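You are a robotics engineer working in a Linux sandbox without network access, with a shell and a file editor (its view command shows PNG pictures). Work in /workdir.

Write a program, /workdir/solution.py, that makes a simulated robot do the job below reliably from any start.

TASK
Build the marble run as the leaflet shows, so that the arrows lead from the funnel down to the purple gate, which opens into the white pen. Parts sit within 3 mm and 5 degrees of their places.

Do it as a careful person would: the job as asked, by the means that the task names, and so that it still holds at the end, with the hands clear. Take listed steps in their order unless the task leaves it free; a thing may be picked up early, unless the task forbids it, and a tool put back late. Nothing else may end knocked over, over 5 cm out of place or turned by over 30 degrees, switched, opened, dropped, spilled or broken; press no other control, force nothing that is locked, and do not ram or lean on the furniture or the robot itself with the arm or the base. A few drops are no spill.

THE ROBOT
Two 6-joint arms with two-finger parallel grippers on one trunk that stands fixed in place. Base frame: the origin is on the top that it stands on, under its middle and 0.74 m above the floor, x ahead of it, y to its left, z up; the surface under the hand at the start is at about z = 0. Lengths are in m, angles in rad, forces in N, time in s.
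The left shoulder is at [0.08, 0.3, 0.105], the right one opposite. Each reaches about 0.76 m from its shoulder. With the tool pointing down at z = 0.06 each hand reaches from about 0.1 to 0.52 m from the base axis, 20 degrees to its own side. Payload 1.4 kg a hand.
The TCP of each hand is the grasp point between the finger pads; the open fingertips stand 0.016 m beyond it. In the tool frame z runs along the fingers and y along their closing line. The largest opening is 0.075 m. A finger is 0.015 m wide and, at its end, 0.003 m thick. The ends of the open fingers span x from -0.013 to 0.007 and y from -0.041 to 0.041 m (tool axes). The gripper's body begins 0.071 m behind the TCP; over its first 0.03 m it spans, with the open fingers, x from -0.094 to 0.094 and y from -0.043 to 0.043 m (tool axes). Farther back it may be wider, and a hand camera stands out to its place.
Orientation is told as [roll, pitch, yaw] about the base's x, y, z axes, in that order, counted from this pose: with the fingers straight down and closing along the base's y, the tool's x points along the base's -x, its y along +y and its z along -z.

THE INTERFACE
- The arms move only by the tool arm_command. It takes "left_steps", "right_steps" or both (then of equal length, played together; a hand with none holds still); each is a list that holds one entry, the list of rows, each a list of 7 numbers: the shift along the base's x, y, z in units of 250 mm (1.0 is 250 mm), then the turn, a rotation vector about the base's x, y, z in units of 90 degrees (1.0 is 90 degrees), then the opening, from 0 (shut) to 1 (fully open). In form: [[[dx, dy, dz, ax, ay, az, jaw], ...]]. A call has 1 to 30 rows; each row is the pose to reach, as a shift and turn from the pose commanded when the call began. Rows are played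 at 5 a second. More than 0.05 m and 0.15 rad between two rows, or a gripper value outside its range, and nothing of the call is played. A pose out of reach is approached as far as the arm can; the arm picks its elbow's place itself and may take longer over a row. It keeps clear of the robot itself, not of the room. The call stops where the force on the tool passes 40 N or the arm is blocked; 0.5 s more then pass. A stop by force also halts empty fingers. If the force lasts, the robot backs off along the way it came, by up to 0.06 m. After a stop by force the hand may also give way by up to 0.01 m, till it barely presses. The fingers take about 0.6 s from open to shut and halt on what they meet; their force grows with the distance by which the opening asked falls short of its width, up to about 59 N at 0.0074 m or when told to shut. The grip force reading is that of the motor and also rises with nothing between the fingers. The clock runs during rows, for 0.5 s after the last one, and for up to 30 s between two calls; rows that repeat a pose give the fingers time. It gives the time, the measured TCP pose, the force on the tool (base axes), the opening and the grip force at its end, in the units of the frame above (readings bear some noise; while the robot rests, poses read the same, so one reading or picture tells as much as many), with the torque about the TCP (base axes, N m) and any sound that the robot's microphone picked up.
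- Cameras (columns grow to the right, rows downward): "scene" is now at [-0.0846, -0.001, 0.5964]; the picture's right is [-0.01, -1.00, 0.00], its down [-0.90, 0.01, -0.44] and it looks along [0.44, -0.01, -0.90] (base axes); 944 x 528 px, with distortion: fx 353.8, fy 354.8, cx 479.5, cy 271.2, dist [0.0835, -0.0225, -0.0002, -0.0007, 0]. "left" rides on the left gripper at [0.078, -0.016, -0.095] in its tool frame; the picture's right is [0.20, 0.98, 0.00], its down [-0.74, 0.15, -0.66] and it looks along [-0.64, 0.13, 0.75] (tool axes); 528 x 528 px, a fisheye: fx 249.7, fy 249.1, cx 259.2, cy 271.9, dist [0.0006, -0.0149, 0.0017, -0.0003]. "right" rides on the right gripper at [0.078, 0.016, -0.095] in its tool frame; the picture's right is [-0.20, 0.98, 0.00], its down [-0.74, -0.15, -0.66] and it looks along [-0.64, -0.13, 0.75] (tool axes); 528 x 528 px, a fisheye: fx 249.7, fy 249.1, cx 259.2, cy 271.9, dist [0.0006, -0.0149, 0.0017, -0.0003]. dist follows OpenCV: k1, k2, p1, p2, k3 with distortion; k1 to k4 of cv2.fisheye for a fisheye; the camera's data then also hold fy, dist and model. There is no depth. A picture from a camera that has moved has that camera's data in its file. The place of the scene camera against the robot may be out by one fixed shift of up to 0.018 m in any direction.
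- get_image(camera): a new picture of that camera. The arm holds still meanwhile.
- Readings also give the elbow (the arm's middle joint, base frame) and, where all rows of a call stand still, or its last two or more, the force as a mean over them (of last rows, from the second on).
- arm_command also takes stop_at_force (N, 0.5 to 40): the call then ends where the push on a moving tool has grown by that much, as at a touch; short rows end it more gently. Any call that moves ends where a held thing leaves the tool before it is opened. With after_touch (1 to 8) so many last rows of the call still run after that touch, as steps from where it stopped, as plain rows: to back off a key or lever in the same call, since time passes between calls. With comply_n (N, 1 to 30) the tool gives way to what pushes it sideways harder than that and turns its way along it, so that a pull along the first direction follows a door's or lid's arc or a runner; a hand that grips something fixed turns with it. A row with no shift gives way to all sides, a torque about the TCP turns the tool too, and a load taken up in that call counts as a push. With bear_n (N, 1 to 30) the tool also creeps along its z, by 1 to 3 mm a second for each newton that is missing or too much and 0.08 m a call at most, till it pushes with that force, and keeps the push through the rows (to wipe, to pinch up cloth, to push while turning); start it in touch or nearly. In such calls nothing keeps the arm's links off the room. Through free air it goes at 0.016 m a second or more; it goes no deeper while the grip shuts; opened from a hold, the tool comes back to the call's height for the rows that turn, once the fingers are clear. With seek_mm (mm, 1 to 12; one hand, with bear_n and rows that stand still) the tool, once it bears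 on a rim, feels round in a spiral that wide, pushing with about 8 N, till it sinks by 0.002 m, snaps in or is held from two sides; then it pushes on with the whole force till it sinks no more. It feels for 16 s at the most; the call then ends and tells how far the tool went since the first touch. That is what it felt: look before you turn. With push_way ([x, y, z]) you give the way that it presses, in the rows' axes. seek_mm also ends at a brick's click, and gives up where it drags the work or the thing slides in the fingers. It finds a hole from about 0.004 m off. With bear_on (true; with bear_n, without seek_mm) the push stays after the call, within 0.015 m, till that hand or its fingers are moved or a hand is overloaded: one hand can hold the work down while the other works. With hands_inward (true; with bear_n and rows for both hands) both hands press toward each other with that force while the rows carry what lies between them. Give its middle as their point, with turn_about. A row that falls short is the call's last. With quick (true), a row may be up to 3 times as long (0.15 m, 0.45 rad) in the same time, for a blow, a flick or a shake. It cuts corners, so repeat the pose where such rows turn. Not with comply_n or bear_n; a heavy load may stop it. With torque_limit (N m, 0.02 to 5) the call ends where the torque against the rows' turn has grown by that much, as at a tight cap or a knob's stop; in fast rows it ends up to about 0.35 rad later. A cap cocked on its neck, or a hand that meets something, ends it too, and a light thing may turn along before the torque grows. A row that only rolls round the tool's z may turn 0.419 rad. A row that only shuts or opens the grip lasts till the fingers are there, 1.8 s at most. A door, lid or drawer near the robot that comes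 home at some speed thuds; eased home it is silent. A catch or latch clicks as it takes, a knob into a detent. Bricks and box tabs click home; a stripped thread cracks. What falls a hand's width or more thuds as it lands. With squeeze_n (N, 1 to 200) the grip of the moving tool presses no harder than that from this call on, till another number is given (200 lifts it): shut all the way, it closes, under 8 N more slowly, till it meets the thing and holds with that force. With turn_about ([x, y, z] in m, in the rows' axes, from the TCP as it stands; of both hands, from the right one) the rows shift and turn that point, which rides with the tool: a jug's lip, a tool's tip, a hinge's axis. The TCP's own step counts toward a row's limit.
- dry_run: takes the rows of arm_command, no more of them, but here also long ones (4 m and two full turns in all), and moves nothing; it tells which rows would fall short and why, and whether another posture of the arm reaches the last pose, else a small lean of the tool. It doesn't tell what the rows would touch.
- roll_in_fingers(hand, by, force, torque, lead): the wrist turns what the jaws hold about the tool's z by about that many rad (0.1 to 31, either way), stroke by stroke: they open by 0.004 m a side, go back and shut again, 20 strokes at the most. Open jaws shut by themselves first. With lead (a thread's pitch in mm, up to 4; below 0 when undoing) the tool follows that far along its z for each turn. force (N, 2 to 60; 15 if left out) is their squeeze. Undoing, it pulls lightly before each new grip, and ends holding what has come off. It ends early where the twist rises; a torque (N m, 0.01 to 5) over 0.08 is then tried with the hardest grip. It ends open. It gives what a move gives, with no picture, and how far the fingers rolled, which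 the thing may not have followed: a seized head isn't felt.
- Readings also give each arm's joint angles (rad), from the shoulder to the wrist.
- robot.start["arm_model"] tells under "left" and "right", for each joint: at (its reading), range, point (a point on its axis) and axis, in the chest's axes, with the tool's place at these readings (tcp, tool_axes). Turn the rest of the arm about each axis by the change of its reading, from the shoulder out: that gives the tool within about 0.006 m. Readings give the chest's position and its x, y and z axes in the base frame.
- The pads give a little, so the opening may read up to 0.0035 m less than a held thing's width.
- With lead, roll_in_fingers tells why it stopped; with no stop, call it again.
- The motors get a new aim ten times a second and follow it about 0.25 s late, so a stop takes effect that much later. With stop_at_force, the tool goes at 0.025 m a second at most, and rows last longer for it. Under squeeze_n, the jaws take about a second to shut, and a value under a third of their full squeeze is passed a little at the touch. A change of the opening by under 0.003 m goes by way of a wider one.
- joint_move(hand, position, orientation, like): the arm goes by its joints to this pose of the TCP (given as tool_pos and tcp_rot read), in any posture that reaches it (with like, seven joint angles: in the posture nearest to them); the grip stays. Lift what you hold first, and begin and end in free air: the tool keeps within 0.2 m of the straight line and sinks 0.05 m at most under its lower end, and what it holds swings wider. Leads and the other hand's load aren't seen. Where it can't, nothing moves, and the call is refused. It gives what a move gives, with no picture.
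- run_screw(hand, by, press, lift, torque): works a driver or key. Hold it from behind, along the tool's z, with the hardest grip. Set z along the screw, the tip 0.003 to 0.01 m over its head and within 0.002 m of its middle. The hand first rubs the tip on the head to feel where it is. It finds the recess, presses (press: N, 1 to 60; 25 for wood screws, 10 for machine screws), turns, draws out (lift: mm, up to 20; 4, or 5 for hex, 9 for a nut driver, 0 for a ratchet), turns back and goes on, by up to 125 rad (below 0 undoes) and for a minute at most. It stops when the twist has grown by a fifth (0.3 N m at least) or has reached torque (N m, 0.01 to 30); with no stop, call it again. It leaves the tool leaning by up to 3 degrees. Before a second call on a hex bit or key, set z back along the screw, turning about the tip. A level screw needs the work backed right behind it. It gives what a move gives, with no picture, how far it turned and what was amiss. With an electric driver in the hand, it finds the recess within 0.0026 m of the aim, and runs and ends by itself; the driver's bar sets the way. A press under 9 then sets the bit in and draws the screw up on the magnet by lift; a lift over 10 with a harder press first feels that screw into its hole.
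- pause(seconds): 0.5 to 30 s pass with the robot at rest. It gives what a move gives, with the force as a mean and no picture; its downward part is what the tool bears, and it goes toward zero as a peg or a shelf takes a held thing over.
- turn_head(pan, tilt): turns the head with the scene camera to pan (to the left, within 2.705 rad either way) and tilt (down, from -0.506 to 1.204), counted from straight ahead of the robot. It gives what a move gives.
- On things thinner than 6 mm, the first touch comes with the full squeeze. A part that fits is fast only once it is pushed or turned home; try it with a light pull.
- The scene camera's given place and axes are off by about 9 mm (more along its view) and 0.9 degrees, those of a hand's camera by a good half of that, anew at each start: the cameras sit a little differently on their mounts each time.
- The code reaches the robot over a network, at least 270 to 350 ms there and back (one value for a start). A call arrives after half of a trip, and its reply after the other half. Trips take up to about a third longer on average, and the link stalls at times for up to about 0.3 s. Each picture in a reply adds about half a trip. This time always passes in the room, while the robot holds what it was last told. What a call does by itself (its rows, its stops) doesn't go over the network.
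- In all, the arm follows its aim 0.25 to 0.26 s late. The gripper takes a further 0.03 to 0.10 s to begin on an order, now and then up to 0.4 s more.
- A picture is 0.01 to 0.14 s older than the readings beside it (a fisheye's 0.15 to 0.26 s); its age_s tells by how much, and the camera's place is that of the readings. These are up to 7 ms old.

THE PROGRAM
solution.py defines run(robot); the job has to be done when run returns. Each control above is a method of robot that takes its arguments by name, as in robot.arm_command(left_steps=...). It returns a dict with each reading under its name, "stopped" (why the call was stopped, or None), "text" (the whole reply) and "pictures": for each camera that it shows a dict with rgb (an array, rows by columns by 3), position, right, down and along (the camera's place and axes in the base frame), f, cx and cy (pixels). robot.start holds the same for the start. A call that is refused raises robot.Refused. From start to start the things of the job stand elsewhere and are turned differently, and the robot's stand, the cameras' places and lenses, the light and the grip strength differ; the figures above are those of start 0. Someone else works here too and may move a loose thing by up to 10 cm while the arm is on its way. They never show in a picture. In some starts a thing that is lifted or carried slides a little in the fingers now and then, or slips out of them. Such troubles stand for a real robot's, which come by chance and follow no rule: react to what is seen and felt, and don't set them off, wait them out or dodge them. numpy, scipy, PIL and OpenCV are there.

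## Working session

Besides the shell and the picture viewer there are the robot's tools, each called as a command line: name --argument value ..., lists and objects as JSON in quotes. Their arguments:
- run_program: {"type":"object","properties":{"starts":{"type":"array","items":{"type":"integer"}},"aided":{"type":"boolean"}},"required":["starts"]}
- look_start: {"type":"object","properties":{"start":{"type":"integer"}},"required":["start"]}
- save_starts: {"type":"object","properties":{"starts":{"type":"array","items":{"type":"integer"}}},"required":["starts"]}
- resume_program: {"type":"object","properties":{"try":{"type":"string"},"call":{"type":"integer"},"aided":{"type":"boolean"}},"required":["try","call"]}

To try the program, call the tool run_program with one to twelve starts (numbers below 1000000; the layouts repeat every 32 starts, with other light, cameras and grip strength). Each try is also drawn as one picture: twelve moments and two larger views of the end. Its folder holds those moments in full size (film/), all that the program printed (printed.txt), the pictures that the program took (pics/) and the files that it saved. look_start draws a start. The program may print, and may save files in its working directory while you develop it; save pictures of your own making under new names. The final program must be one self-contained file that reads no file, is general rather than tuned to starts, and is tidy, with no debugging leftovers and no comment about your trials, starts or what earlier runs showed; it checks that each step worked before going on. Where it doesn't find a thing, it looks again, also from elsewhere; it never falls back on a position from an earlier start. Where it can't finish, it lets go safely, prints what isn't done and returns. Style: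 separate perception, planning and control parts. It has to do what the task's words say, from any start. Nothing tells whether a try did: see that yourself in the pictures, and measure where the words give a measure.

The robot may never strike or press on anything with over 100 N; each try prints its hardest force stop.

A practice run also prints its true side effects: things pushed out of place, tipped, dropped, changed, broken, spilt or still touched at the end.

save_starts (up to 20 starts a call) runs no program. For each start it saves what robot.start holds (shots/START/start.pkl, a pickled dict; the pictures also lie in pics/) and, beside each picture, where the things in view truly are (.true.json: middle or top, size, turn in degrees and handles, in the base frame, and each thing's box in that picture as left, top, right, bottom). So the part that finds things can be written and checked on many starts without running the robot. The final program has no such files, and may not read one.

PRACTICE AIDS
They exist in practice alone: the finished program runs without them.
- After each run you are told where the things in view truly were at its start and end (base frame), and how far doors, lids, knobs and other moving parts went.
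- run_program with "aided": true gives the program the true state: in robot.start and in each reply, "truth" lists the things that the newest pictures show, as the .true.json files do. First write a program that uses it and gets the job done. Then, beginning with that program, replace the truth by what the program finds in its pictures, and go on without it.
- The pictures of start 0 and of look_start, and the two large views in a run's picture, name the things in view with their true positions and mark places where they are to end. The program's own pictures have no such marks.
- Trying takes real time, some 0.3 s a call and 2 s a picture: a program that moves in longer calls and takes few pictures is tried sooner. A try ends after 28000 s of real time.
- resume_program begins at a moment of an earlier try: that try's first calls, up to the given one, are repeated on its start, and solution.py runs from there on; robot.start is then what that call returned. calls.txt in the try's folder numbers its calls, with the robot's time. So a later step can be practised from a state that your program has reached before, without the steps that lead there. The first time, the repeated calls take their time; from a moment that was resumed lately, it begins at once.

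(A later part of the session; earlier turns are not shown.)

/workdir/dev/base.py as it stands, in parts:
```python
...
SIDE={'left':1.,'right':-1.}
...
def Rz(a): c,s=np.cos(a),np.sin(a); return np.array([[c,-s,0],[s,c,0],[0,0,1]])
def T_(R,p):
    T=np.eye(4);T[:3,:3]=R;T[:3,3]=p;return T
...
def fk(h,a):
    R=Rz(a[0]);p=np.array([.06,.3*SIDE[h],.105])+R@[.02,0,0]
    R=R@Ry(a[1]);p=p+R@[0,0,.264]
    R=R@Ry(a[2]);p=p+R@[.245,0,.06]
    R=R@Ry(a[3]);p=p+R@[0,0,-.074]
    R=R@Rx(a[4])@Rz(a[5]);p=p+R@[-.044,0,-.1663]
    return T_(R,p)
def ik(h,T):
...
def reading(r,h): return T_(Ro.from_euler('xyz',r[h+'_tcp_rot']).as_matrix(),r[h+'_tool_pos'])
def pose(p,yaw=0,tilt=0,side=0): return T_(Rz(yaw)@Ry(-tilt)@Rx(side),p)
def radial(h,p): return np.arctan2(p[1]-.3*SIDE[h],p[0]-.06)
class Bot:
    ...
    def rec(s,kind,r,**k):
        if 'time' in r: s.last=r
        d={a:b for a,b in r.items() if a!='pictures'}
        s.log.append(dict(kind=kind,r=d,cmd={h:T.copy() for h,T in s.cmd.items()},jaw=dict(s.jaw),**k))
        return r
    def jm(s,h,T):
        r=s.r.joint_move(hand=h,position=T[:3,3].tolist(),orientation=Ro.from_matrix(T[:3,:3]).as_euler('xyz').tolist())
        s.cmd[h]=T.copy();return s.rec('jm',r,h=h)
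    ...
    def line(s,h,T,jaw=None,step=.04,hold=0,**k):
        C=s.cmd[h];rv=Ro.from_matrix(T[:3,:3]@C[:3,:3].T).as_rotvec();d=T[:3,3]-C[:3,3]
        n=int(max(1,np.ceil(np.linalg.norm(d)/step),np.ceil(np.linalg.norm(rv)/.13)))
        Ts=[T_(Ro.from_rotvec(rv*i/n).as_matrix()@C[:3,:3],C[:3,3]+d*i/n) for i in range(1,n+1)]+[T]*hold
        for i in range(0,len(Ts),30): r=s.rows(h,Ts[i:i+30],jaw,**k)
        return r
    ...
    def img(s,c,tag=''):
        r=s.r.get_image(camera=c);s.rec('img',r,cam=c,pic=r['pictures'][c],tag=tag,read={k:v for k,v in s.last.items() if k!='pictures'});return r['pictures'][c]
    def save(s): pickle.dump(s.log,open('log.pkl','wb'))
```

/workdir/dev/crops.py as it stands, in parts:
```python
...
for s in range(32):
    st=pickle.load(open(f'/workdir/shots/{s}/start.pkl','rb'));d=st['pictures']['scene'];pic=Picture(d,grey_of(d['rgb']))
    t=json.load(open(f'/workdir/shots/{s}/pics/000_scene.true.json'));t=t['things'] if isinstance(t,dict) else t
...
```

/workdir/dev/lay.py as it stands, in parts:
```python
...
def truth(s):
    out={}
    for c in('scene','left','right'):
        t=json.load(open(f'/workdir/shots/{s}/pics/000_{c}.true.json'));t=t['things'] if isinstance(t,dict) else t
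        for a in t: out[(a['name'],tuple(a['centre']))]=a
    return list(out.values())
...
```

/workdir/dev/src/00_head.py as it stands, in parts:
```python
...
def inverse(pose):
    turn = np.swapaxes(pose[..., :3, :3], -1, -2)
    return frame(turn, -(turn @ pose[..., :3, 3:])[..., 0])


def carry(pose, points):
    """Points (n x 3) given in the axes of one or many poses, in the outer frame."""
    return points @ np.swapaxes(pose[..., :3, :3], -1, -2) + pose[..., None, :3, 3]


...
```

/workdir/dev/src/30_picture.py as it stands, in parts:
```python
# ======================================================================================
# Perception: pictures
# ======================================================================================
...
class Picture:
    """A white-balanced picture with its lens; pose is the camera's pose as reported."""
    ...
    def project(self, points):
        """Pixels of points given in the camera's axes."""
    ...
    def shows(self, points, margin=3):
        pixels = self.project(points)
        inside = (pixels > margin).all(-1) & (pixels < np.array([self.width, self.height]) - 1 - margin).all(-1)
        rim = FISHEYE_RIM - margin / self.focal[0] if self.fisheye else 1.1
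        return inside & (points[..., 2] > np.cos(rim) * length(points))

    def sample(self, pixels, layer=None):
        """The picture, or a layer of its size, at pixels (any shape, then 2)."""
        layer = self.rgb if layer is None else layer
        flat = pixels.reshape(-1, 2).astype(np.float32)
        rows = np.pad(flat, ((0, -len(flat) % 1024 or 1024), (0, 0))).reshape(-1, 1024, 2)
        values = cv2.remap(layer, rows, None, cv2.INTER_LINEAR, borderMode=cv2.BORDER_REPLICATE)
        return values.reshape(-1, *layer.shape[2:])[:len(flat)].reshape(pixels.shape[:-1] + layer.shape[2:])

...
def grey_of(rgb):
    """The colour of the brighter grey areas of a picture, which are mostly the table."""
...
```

View /workdir/v/z.jpg

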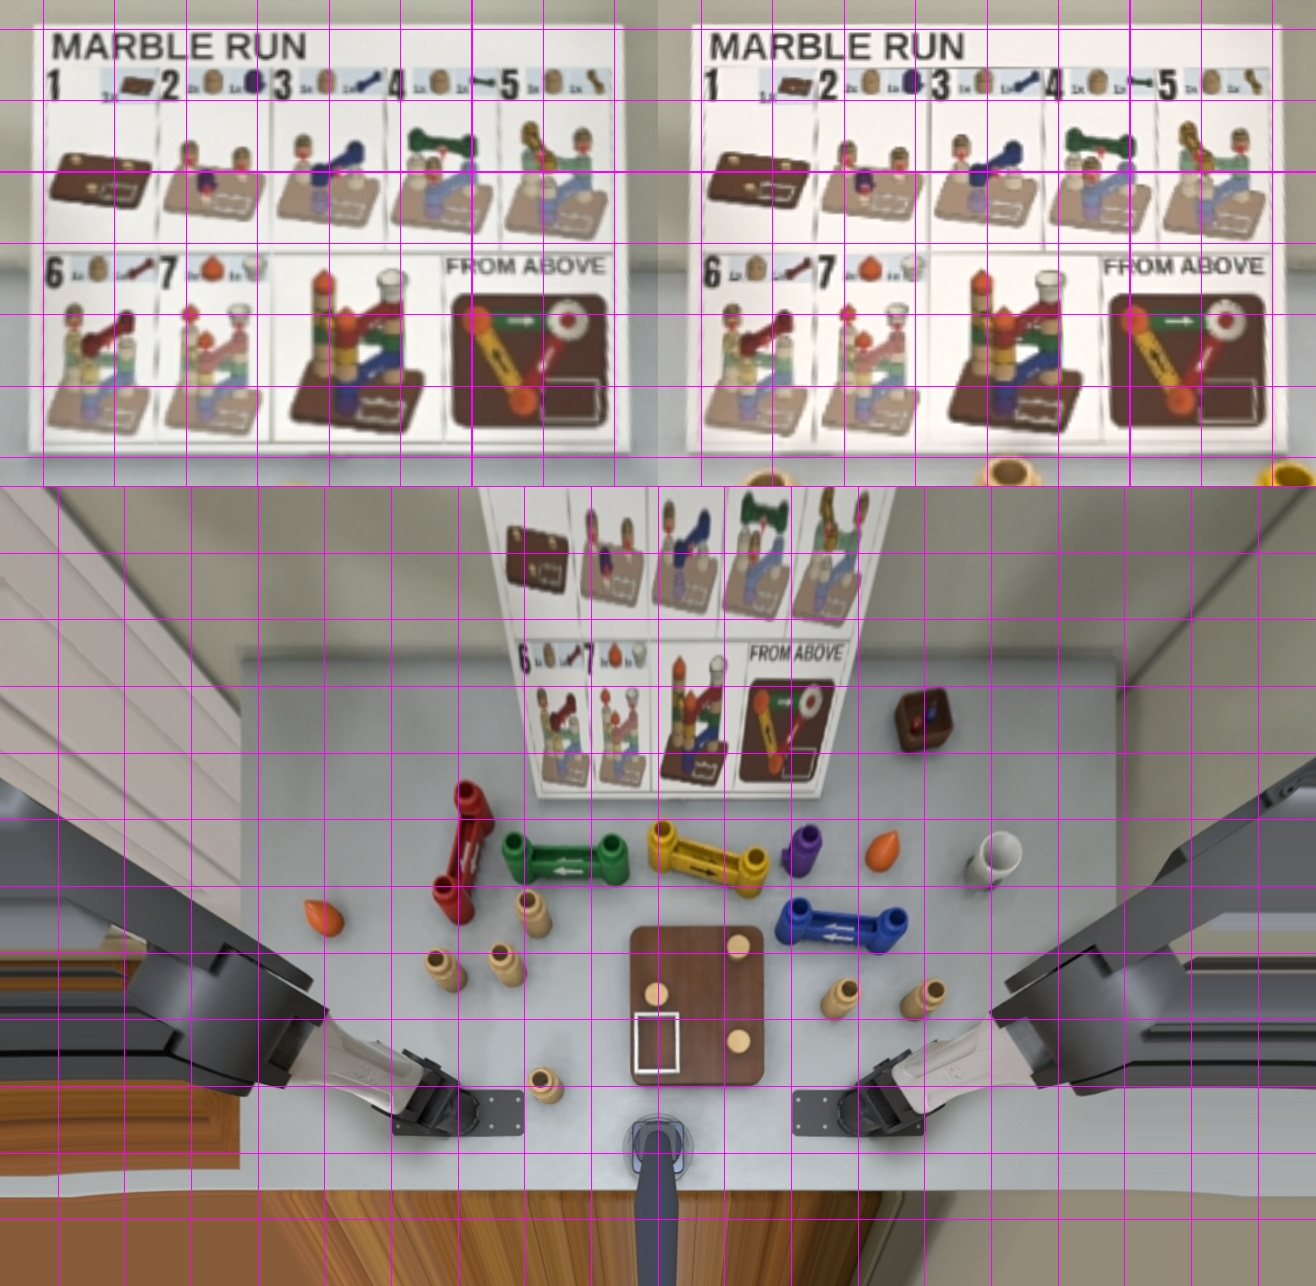

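```bash
cd /workdir/dev; cat > walls.py <<'E'
from calib import *
from lay import truth
out=[]
for s in range(32):
    st=pickle.load(open(f'/workdir/shots/{s}/start.pkl','rb'));d=st['pictures']['scene'];pic=Picture(d,grey_of(d['rgb']))
    x,y=np.meshgrid(np.arange(.9,-.1,-.005),np.arange(1.0,-1.0,-.005),indexing='ij');p=np.stack([x,y,0*x],-1);c=carry(inverse(pic.pose),p.reshape(-1,3))
    im=np.clip(pic.sample(pic.project(c))[...,::-1]*170*pic.shows(c)[:,None],0,255).astype(np.uint8).reshape(x.shape+(3,))
    for v in(-.5,-.6,-.7,-.8): im[::3,int((1-v)/.005)]=(255,0,255)
    im[int(.2/.005),::3]=(255,0,255)
    for a in truth(s):
        if 'tower' in a['name'] or 'chute' in a['name'] or 'gate' in a['name'] or 'funnel' in a['name']: cv2.circle(im,(int((1-a['centre'][1])/.005),int((.9-a['centre'][0])/.005)),2,(0,255,255),-1)
    cv2.putText(im,str(s),(3,15),0,.5,(255,255,0));out.append(im)
cv2.imwrite('/workdir/v/z.jpg',np.vstack([np.hstack(out[i:i+4]) for i in range(0,32,4)]))
E
python3 walls.py
```

```text
(no output)
```

View /workdir/v/z.jpg

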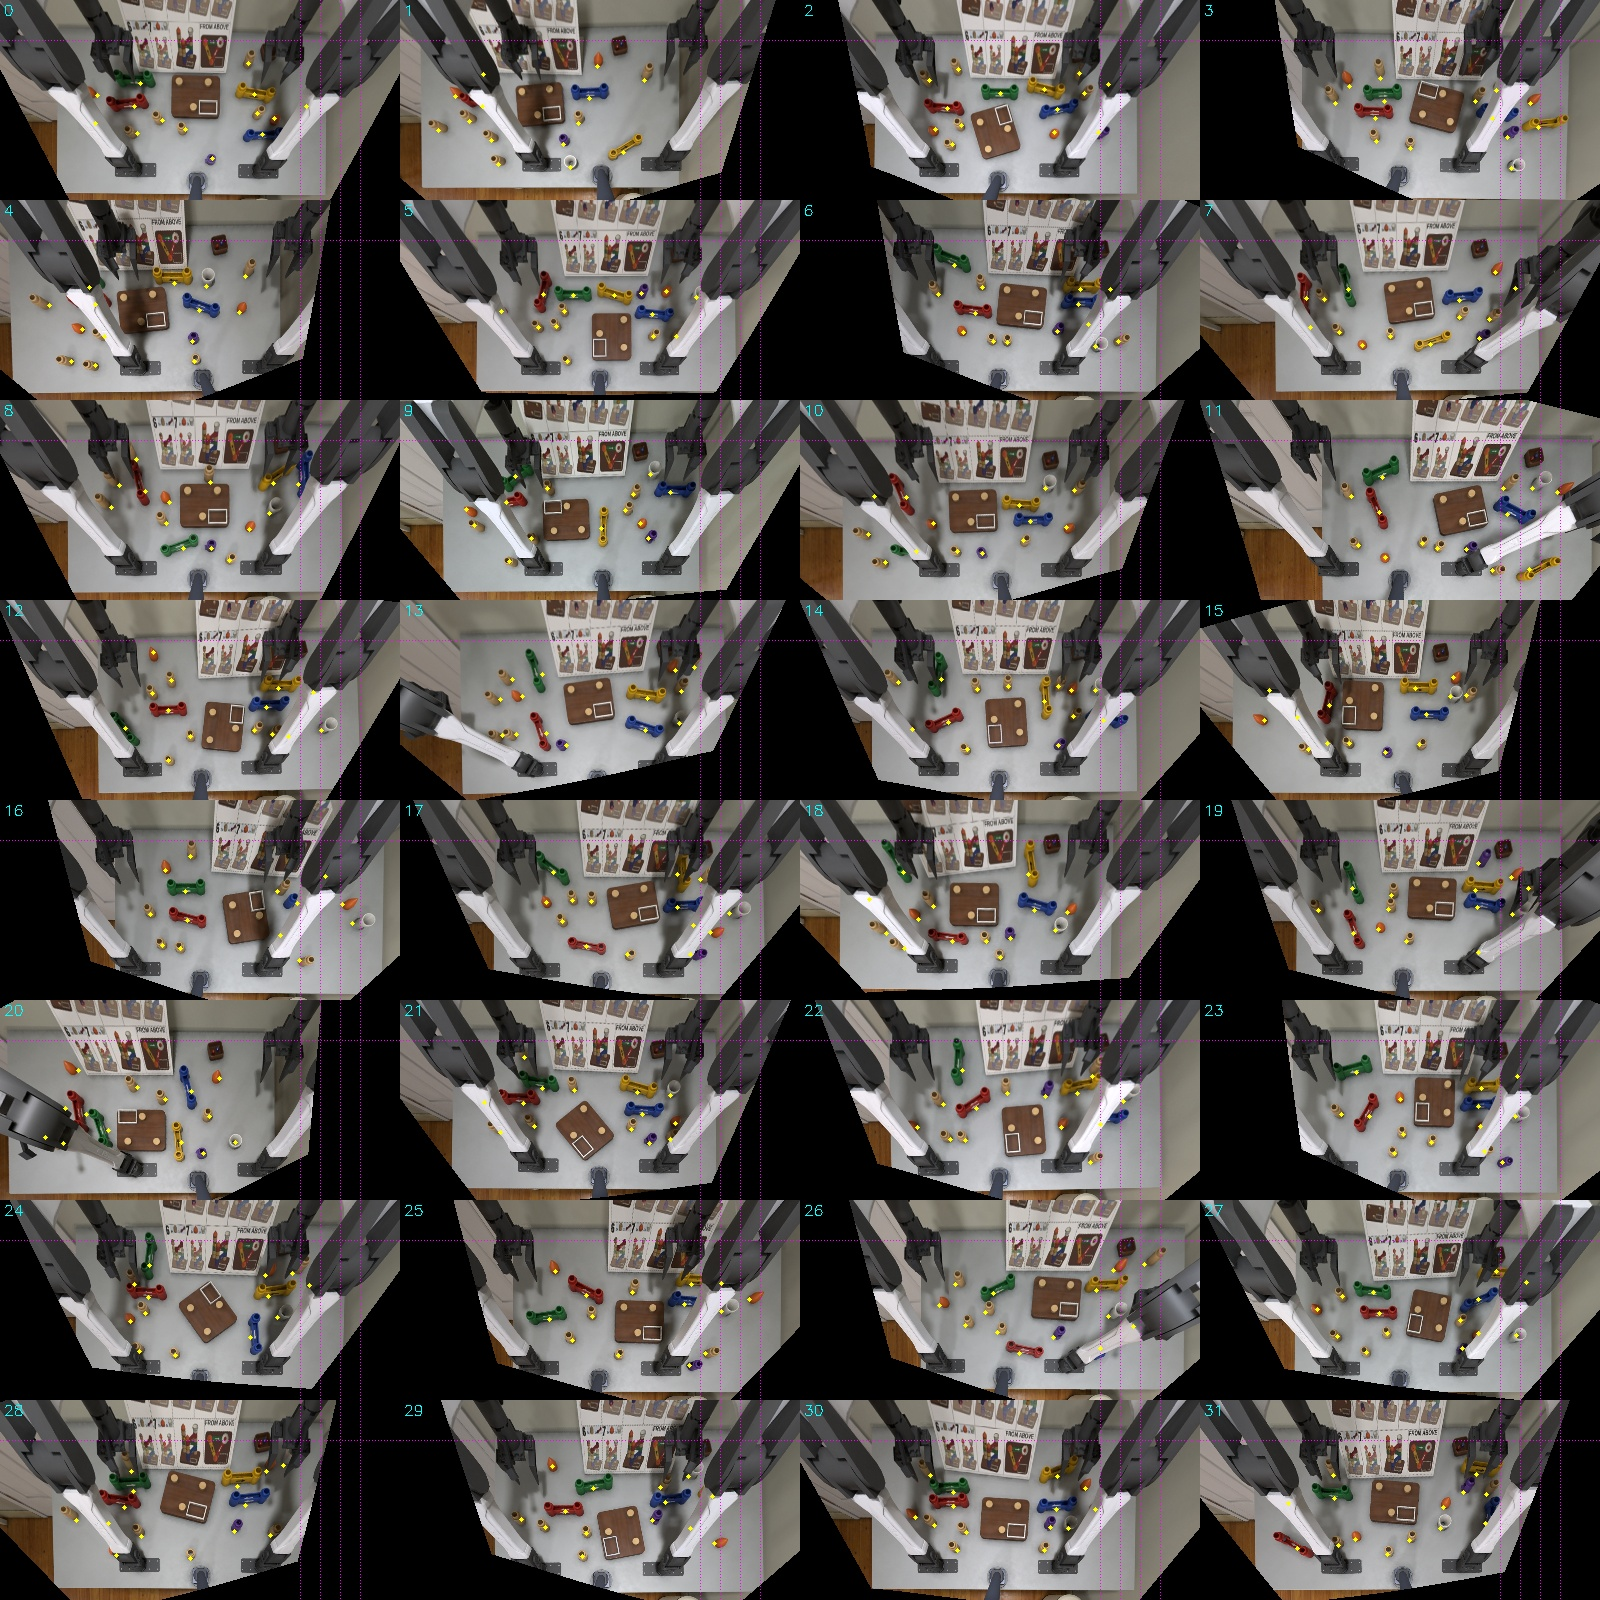

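```bash
cd /workdir/dev; cat > an8.py <<'E'
from base import *
np.set_printoptions(precision=2,suppress=True,linewidth=170)
def jac(h,a):
    T=fk(h,a);J=np.zeros((6,6))
    for i in range(6):
        d=np.zeros(6);d[i]=1e-6;U=fk(h,a+d);J[:,i]=np.r_[U[:3,3]-T[:3,3],Ro.from_matrix(U[:3,:3]@T[:3,:3].T).as_rotvec()]/1e-6
    return J
for s in(5,14,30):
  L=pickle.load(open(f'/workdir/v/l{s}.pkl','rb'))
  for hh in SIDE:
    E=[];Q=[];big=[];prev=None
    for e in L:
        if e['kind'] in('rows','jm') and e['h']==hh:
            h=hh;c=ik(h,e['cmd'][h]);a=ik(h,reading(e['r'],h));E.append(c-a);Q.append(jac(h,a).T@np.r_[e['r'][h+'_force'],e['r'][h+'_ft_torque']])
            if prev is not None: big.append(np.where(np.abs(c-prev)>.04,(c-a)*np.sign(c-prev),np.nan))
            prev=c
    E=np.array(E);Q=np.array(Q)
    print(s,hh,'K',np.array([np.polyfit(E[:,j],-Q[:,j],1)[0] for j in range(6)]).round(1),'corr',np.array([np.corrcoef(E[:,j],-Q[:,j])[0,1] for j in range(6)]),'band',np.nanmean(big,0)*1e3,np.nanstd(big,0)*1e3)
E
python3 an8.py
```

```text
5 left K [19.6  4.1 33.6 -6.8  3.   2.9] corr [ 0.32  0.08  0.42 -0.08  0.19  0.19] band [ 3.19 10.04 11.76  8.66  7.88  6.98] [4.76 5.81 7.99 4.04 3.1  4.26]
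5 right K [ 19.1  -9.2  58.9 -29.2  -4.1   5.3] corr [ 0.5  -0.25  0.74 -0.41 -0.26  0.53] band [ 5.43 10.04 10.08  7.46  8.26  9.05] [3.94 4.63 6.33 5.23 2.45 4.66]
14 left K [  5.5   0.6  54.8 -32.4   2.5   4.6] corr [ 0.11  0.01  0.47 -0.28  0.15  0.38] band [4.59 8.92 9.64 6.26 7.9  6.16] [1.9  4.29 3.02 3.8  2.74 2.68]
14 right K [ 41.2  -1.2  51.7 -24.4   1.    4. ] corr [ 0.64 -0.04  0.68 -0.32  0.04  0.33] band [ 4.79  9.86 10.63  6.78  6.56  7.46] [1.97 3.   3.29 3.08 2.65 2.83]
30 left K [ 21.8 -10.3  41.2  -3.8  -2.7   6. ] corr [ 0.47 -0.19  0.54 -0.06 -0.24  0.53] band [4.48 8.96 9.98 8.49 7.98 7.11] [ 3.79  6.4  10.76  9.77  1.68  3.55]
30 right K [ 24.9 -12.3  53.5 -32.7  -3.4   3.3] corr [ 0.37 -0.3   0.74 -0.5  -0.16  0.35] band [ 4.31 11.73 17.65 12.44  5.36  7.38] [2.98 5.39 5.64 3.74 2.61 3.9 ]
```

```bash
cd /workdir; cat > solution.py <<'E'
import sys,time; sys.path.insert(0,'/workdir/dev')
from base import *
np.set_printoptions(precision=1,suppress=True,linewidth=170)
def run(robot):
    b=Bot(robot)
    try: go(b)
    finally: b.save()
def at(h,x,y,z,tilt=0,roll=0,side=0):
    return pose([x,y,z],radial(h,[x,y]),tilt,side)@T_(Rz(roll),[0,0,0])
def go(b):
    b.cmd={h:reading(b.last,h) for h in SIDE}
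    for h in SIDE:
        b.jm(h,reading(b.last,h))
        b.go(h,fk(h,[0,-.5,-.35,-.25,0,0]))
    b.rec('head',b.r.turn_head(pan=0,tilt=1.0)); b.img('scene')
    for h in SIDE: b.img(h)
    h='right'
    for tilt,roll,side in((0,0,0),(.5,0,0),(.2,0,.35)):
        b.go(h,at(h,.33,-.22,.08,tilt,roll,side),jaw=0)
        for z in(.025,.015,.01,.005,0,-.005,-.01): b.line(h,at(h,.33,-.22,z,tilt,roll,side),hold=1,step=.02)
        for dx,dy in((.01,0),(-.01,0),(0,.01),(0,-.01)): b.line(h,at(h,.33+dx,-.22+dy,-.01,tilt,roll,side),hold=1)
        b.line(h,at(h,.33,-.22,.08,tilt,roll,side))
    b.go(h,at(h,.33,-.22,.04))
    r=b.line(h,at(h,.33,-.22,-.04),step=.005,stop_at_force=8);print(r['text'][:600]);print(r[h+'_tool_pos'],r[h+'_force'])
    r=b.r.arm_command(right_steps=[[[0,0,0,0,0,0,0]]]);print(r[h+'_tool_pos'],r[h+'_force'])
    r=b.r.arm_command(right_steps=[[[0,0,.16,0,0,0,0]]*2]);print(r[h+'_tool_pos'],r[h+'_force'],r[h+'_tcp_rot'])
E
```

```text
(no output)
```

run_program --starts '[1]' --aided true

```text
start 1: the program ran to its end; ended at 71 s after 51 calls; force stops 1, the hardest at 40 N; side effects: none; picture: runs/008_start1/film.png
truly, at the start (base frame, m): marble run board middle [0.353, 0.3, 0.016], turned -86.0 degrees; purple gate middle [0.178, 0.181, 0.025], turned 38.0 degrees; blue chute middle [0.406, 0.054, 0.025], turned 92.0 degrees; green chute middle [0.528, 0.584, 0.025], turned 14.0 degrees; yellow chute middle [0.136, -0.115, 0.025], turned -59.0 degrees; red chute middle [0.37, 0.588, 0.025], turned 85.0 degrees; tower tube middle [0.294, 0.655, 0.025], turned -21.0 degrees; tower tube middle [0.248, 0.807, 0.025], turned 8.0 degrees; tower tube middle [0.197, 0.543, 0.025], turned -1.0 degrees; tower tube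 middle [0.078, 0.506, 0.025], turned 99.0 degrees; tower tube middle [0.283, 0.107, 0.025], turned -177.0 degrees; tower tube middle [0.497, -0.223, 0.025], turned -60.0 degrees; marble funnel middle [0.064, 0.146, 0.021], turned 149.0 degrees; tower roof middle [0.42, 0.721, 0.021], turned -174.0 degrees; tower roof middle [0.569, 0.012, 0.021], turned -34.0 degrees; marble run leaflet middle [0.61, 0.3, 0.133], turned -93.0 degrees
truly, at the end (base frame, m): marble run board middle [0.353, 0.3, 0.016], turned -86.0 degrees; purple gate middle [0.178, 0.181, 0.025], turned 38.0 degrees; blue chute middle [0.406, 0.054, 0.025], turned 92.0 degrees; green chute middle [0.528, 0.584, 0.025], turned 14.0 degrees; yellow chute middle [0.136, -0.115, 0.025], turned -59.0 degrees; red chute middle [0.37, 0.588, 0.025], turned 85.0 degrees; tower tube middle [0.294, 0.655, 0.025], turned -21.0 degrees; tower tube middle [0.248, 0.807, 0.025], turned 8.0 degrees; tower tube middle [0.197, 0.543, 0.025], turned -1.0 degrees; tower tube middle [0.078, 0.506, 0.025], turned 99.0 degrees; tower tube middle [0.283, 0.107, 0.025], turned -177.0 degrees; tower tube middle [0.497, -0.223, 0.025], turned -60.0 degrees; marble funnel middle [0.064, 0.146, 0.021], turned 149.0 degrees; tower roof middle [0.42, 0.721, 0.021], turned -174.0 degrees; tower roof middle [0.569, 0.012, 0.021], turned -34.0 degrees; marble middle [0.629, -0.08, 0.012], turned -90.0 degrees
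!! stopped in row 2 (right hand): the force on the tool passed its limit at 40 N (the readings are from after the stop); the commanded pose is now the measured one []
!! stopped in row 15 (right hand): the force on the tool changed by as much as was asked; the commanded pose now lies on the row's line, as far along as the tool got []
time: 68.2
left_tool_pos: [0.2651, 0.2989, 0.4095]
left_tcp_rot: [-0.014, -1.089, 0.01]
left_force: [0.0, -0.6, -0.4]
left_ft_torque: [-0.02, -0.02, -0.01]
left_grip_width: 0.0747
left_grasp_force: 0.2
left_joint angles: [0.002, -0.496, 0.0, 1.223, 1.325, 1.569, 0.007]
left_elbow: [-0.0435, 0.3018, 0.3373]
right_tool_pos: [0.3208, -0.2205, 0.0166]
right_tcp_rot: [0.01, -0.003, 0.292]
right_force: [1.0, 0.7, 0.8]
right_ft_torque: [-0.07, 0.05, 0.01]
right_grip_width: 0.0002
right_grasp_force: 0.1
right_joint angles: [0.29, 0.251, 0.0, 1.981, 0.904, 1.56, -0.002]
right_elbow: [0.1437, -0.2773, 0
[0.3208, -0.2205, 0.0166] [1.0, 0.7, 0.8]
[0.3219, -0.2205, 0.0167] [0.9, 0.1, 1.6]
[0.318, -0.2219, 0.0504] [-0.2, -0.4, -1.1] [0.009, 0.011, 0.292]
```

```bash
cd /workdir/dev; cat > an9.py <<'E'
from base import *
import cv2
np.set_printoptions(precision=1,suppress=True,linewidth=190)
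def jac(h,a):
    T=fk(h,a);J=np.zeros((6,6))
    for i in range(6):
        d=np.zeros(6);d[i]=1e-6;U=fk(h,a+d);J[:,i]=np.r_[U[:3,3]-T[:3,3],Ro.from_matrix(U[:3,:3]@T[:3,:3].T).as_rotvec()]/1e-6
    return J
L=pickle.load(open('/workdir/runs/008_start1/log.pkl','rb'));h='right'
for e in L[8:]:
    if e['kind']=='rows':
        c=ik(h,e['cmd'][h]);a=ik(h,reading(e['r'],h));F=np.r_[e['r'][h+'_force'],e['r'][h+'_ft_torque']]
        print(e['cmd'][h][:3,3]*1e3,(reading(e['r'],h)[:3,3]-e['cmd'][h][:3,3])*1e3,'F',F[:3],'e',(c-a)*1e3,'tau',np.round(-jac(h,a).T@F,2).tolist(),'S' if e['r']['stopped'] else '')
P=[e['pic']['rgb'] for e in L if e['kind']=='img']
cv2.imwrite('/workdir/v/z.jpg',np.hstack([P[0],P[1][::-1,::-1],P[2][::-1,::-1]])[...,::-1])
E
python3 an9.py
```

```text
[ 330. -220.   80.] [ 0.  -1.1  2.8] F [-2.6 -1.6  0.3] e [ 3.5 11.2 -0.9 -1.3  2.1  6.5] tau [0.27, 0.05, -0.72, -0.68, 0.21, 0.0] 
[ 330. -220.   25.] [2.8 0.2 4.3] F [0.4 0.3 1.5] e [ 2.   7.2 11.2 -6.3  2.1  7.1] tau [-0.04, 0.45, 0.46, 0.06, -0.0, 0.02] 
[ 330. -220.   15.] [ 2.2 -0.2  4. ] F [-0.2 -0.9  0.5] e [ 2.7  8.   8.6 -6.6  2.1  6.4] tau [0.27, 0.07, -0.08, -0.15, 0.13, 0.0] 
[ 330. -220.   10.] [2.8 0.3 5.6] F [0.8 0.2 3.3] e [  1.7  10.1  13.2 -11.3   2.1   7.4] tau [0.04, 1.03, 1.0, 0.15, -0.04, 0.03] 
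[ 330. -220.    5.] [ 3.1  0.1 10.3] F [2.3 0.9 7.1] e [  2.7  18.9  22.4 -27.3   2.1   7.4] tau [-0.04, 2.07, 2.17, 0.28, -0.02, 0.03] 
[ 330. -220.    0.] [ 3.   0.7 15.3] F [ 4.2  0.9 10.7] e [  0.7  27.3  33.2 -46.5   2.1   8.4] tau [0.11, 3.19, 3.48, 0.57, 0.06, 0.01] 
[ 330. -220.   -5.] [ 3.   0.5 19.5] F [ 1.5  1.5 16.2] e [  1.3  37.   39.2 -60.2   2.1   7.8] tau [-0.23, 4.43, 3.7, -0.22, -0.2, 0.1] 
[ 330. -220.  -10.] [ 3.   0.5 24.3] F [ 2.9  0.6 17.7] e [  1.3  46.   48.5 -78.5   2.1   7.8] tau [0.11, 4.93, 4.36, -0.02, 0.05, 0.03] 
[ 340. -220.  -10.] [-6.1 -1.  23.9] F [-3.4 -0.4 14.3] e [ -2.9  58.   24.8 -86.7   2.    5.2] tau [-0.14, 3.54, 1.55, -1.4, -0.07, 0.04] 
[ 320. -220.  -10.] [12.1  1.1 24.5] F [ 3.2  0.3 17.9] e [  5.7  50.9  51.2 -48.2   7.4   7.8] tau [0.22, 4.78, 4.42, -0.02, 0.11, 0.01] 
[ 330. -210.  -10.] [ 2.3 -8.  24. ] F [-2.1 -2.8 15.2] e [ 14.4  62.8  25.3 -65.1  26.1   2.4] tau [0.66, 3.83, 2.0, -1.2, 0.37, -0.03] 
[ 330. -230.  -10.] [ 3.3  7.6 24.1] F [ 1.2  2.8 15.8] e [-14.9  53.   41.7 -62.7 -14.   -0.5] tau [-0.78, 4.32, 3.69, -0.14, -0.36, 0.0] 
[ 330. -220.   80.] [-2.1 -0.6 -5.4] F [-0.9 -0.7 -2. ] e [  6.   -6.7 -15.8  10.4 -11.   -2.9] tau [0.17, -0.5, -0.66, -0.11, 0.09, 0.03] 
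[ 330. -220.   80.] [ 0.9 -0.1 -0.2] F [4.  1.6 1.4] e [ 2.  -8.9  7.7 -4.8 -0.5  2.7] tau [-0.03, 0.42, 1.61, 1.05, -0.03, 0.09] 
[ 330. -220.   25.] [1.3 0.6 4.4] F [ 0.1 -0.7  1.9] e [-0.2 12.4  5.1 -5.6  0.1  3.7] tau [0.2, 0.45, 0.51, 0.08, 0.12, -0.03] 
[ 330. -220.   15.] [1.2 0.7 8.1] F [-1.6 -0.5  9.2] e [ -1.4  18.9  17.5 -27.3   1.7   4.8] tau [-0.06, 2.21, 2.16, 0.26, -0.05, -0.05] 
[ 330. -220.   10.] [ 1.2  0.5 12.7] F [-3.3 -1.8 12.7] e [ -0.6  29.7  29.2 -50.    1.3   4.1] tau [0.21, 2.85, 2.43, -0.03, 0.08, -0.02] 
[ 330. -220.    5.] [ 1.   0.4 17.3] F [-5.7 -1.3 19. ] e [  0.2  46.7  34.1 -65.8  -0.1   3.3] tau [-0.13, 4.26, 3.56, -0.07, -0.11, 0.02] 
[ 330. -220.    0.] [ 0.8  0.2 22. ] F [-8.4 -3.  22.2] e [  0.6  62.2  41.8 -86.    0.2   3.9] tau [0.12, 4.79, 3.45, -0.56, 0.02, -0.01] 
[ 330. -220.   -5.] [ 0.1  0.  24. ] F [-10.7  -2.9  25.6] e [   0.6   69.8   46.2 -101.     0.2    3.9] tau [-0.06, 5.44, 3.64, -0.81, -0.04, 0.02] 
[ 330. -220.  -10.] [-0.1  0.  28.6] F [-12.3  -2.7  31.7] e [   0.3   84.5   55.1 -123.6    0.3    4.1] tau [-0.26, 6.77, 4.85, -0.78, -0.17, 0.05] 
[ 340. -220.  -10.] [-10.    0.7  33. ] F [-0.2 -0.4  5.7] e [  -7.9  120.2   45.9 -163.    -5.5    6.3] tau [0.06, 1.31, 1.48, 0.22, 0.02, -0.03] S
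[ 320. -220.  -10.] [ 0.5  1.8 33.9] F [3.  0.2 1.1] e [  -3.   109.1   56.1 -129.2   -2.7    7.3] tau [0.2, 0.51, 1.33, 0.76, 0.14, -0.03] 
[ 330. -210.  -10.] [-8.9 -6.5 33.3] F [-4.1 -3.4  4.7] e [   1.9  133.6   37.4 -160.1   17.9    3.3] tau [0.57, 0.74, -0.3, -0.83, 0.33, -0.06] 
[ 330. -230.  -10.] [-6.9  5.7 33.5] F [0.  2.1 2.8] e [ -12.4  112.7   57.3 -159.   -23.5   -0.8] tau [-0.54, 0.71, 1.0, 0.31, -0.27, 0.06] 
[ 330. -220.   80.] [-11.1  -1.7  22.6] F [-1.1 -1.3 -2.7] e [  -0.1   49.8   57.5 -117.3   -8.9    0.2] tau [0.23, -0.64, -1.2, -0.49, 0.09, -0.03] 
[ 330. -220.   80.] [-11.2  -0.6  27.4] F [-2.5  0.  -2.3] e [  -1.8   62.4   44.1 -101.6    0.5    2.1] tau [-0.17, -0.54, -1.19, -0.54, 0.13, 0.02] 
[ 330. -220.   25.] [-7.8 -1.2 31.8] F [0.7 0.8 1.3] e [   1.4   84.7   40.6 -113.1    1.1    2.3] tau [-0.12, 0.36, 0.54, 0.17, -0.15, 0.07] 
[ 330. -220.   15.] [-8.2 -1.3 31.8] F [0.  0.3 1.5] e [   2.7   90.5   34.3 -113.1   -0.9    1.8] tau [-0.06, 0.34, 0.32, -0.04, -0.1, 0.06] 
[ 330. -220.   10.] [-7.2 -1.2 31.7] F [0.3 1.2 0.6] e [   2.7   89.    35.7 -113.    -0.9    1.9] tau [-0.26, 0.13, 0.23, 0.05, -0.18, 0.09] 
[ 330. -220.    5.] [-7.6 -1.3 31.7] F [-0.1  0.9  1.5] e [   2.9   92.8   31.7 -112.9   -0.9    1.6] tau [-0.2, 0.33, 0.29, -0.06, -0.18, 0.11] 
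[ 330. -220.    0.] [-7.5 -1.2 31.8] F [0.1 0.7 0.5] e [   2.6   94.9   29.9 -113.1   -0.9    2. ] tau [-0.12, 0.09, 0.12, -0.01, -0.1, 0.1] 
[ 330. -220.   -5.] [-7.3 -0.9 31.5] F [ 0.6 -0.1  1.1] e [   1.5   95.4   28.3 -112.3   -1.     1. ] tau [0.1, 0.28, 0.4, 0.08, 0.02, 0.04] 
[ 330. -220.  -10.] [-7.2 -0.8 31.4] F [ 0.3 -1.1  1. ] e [   1.4   98.8   24.2 -109.6   -1.4    1.2] tau [0.34, 0.21, 0.22, -0.02, 0.23, 0.0] 
[ 340. -220.  -10.] [-17.   -1.2  28.5] F [-2.4  0.6  1.4] e [  -1.3   98.6    5.9 -123.5   -1.2   -4.3] tau [-0.39, 0.14, -0.52, -0.58, -0.16, 0.04] 
[ 320. -220.  -10.] [-1.8 -0.8 29.3] F [3.7 0.2 3. ] e [   3.5   82.8   37.  -100.7   -1.3    2.8] tau [0.27, 0.97, 1.86, 0.77, -0.04, 0.04] 
[ 330. -210.  -10.] [-11.2  -5.8  28.8] F [-2.7 -1.9  1.2] e [   9.9  101.3   10.6 -112.3    9.5   -3.6] tau [0.25, -0.0, -0.8, -0.75, 0.22, -0.01] 
[ 330. -230.  -10.] [-7.7  1.  29.2] F [2.  0.6 1.5] e [  -5.1   83.8   32.3 -116.6   -1.6   -3.5] tau [0.0, 0.51, 0.99, 0.43, -0.11, 0.05] 
[ 330. -220.   80.] [-10.5  -2.1  22.9] F [-1.7  0.2 -2.3] e [   4.6   42.3   45.8 -102.8   -1.7   -3.4] tau [-0.18, -0.5, -0.92, -0.29, 0.01, -0.02] 
[ 330. -220.   40.] [-10.6  -2.   27.5] F [-2.5 -1.9 -1.1] e [  0.7  72.1  25.1 -92.2  -9.   -4.7] tau [0.26, -0.38, -1.09, -0.65, 0.13, -0.09] 
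[ 330. -220.  -40.] [-9.2 -0.5 56.6] F [1.  0.7 0.8] e [  -2.   142.6   62.9 -202.6  -10.    -1.9] tau [-0.11, 0.24, 0.48, 0.18, -0.01, 0.01] S
```

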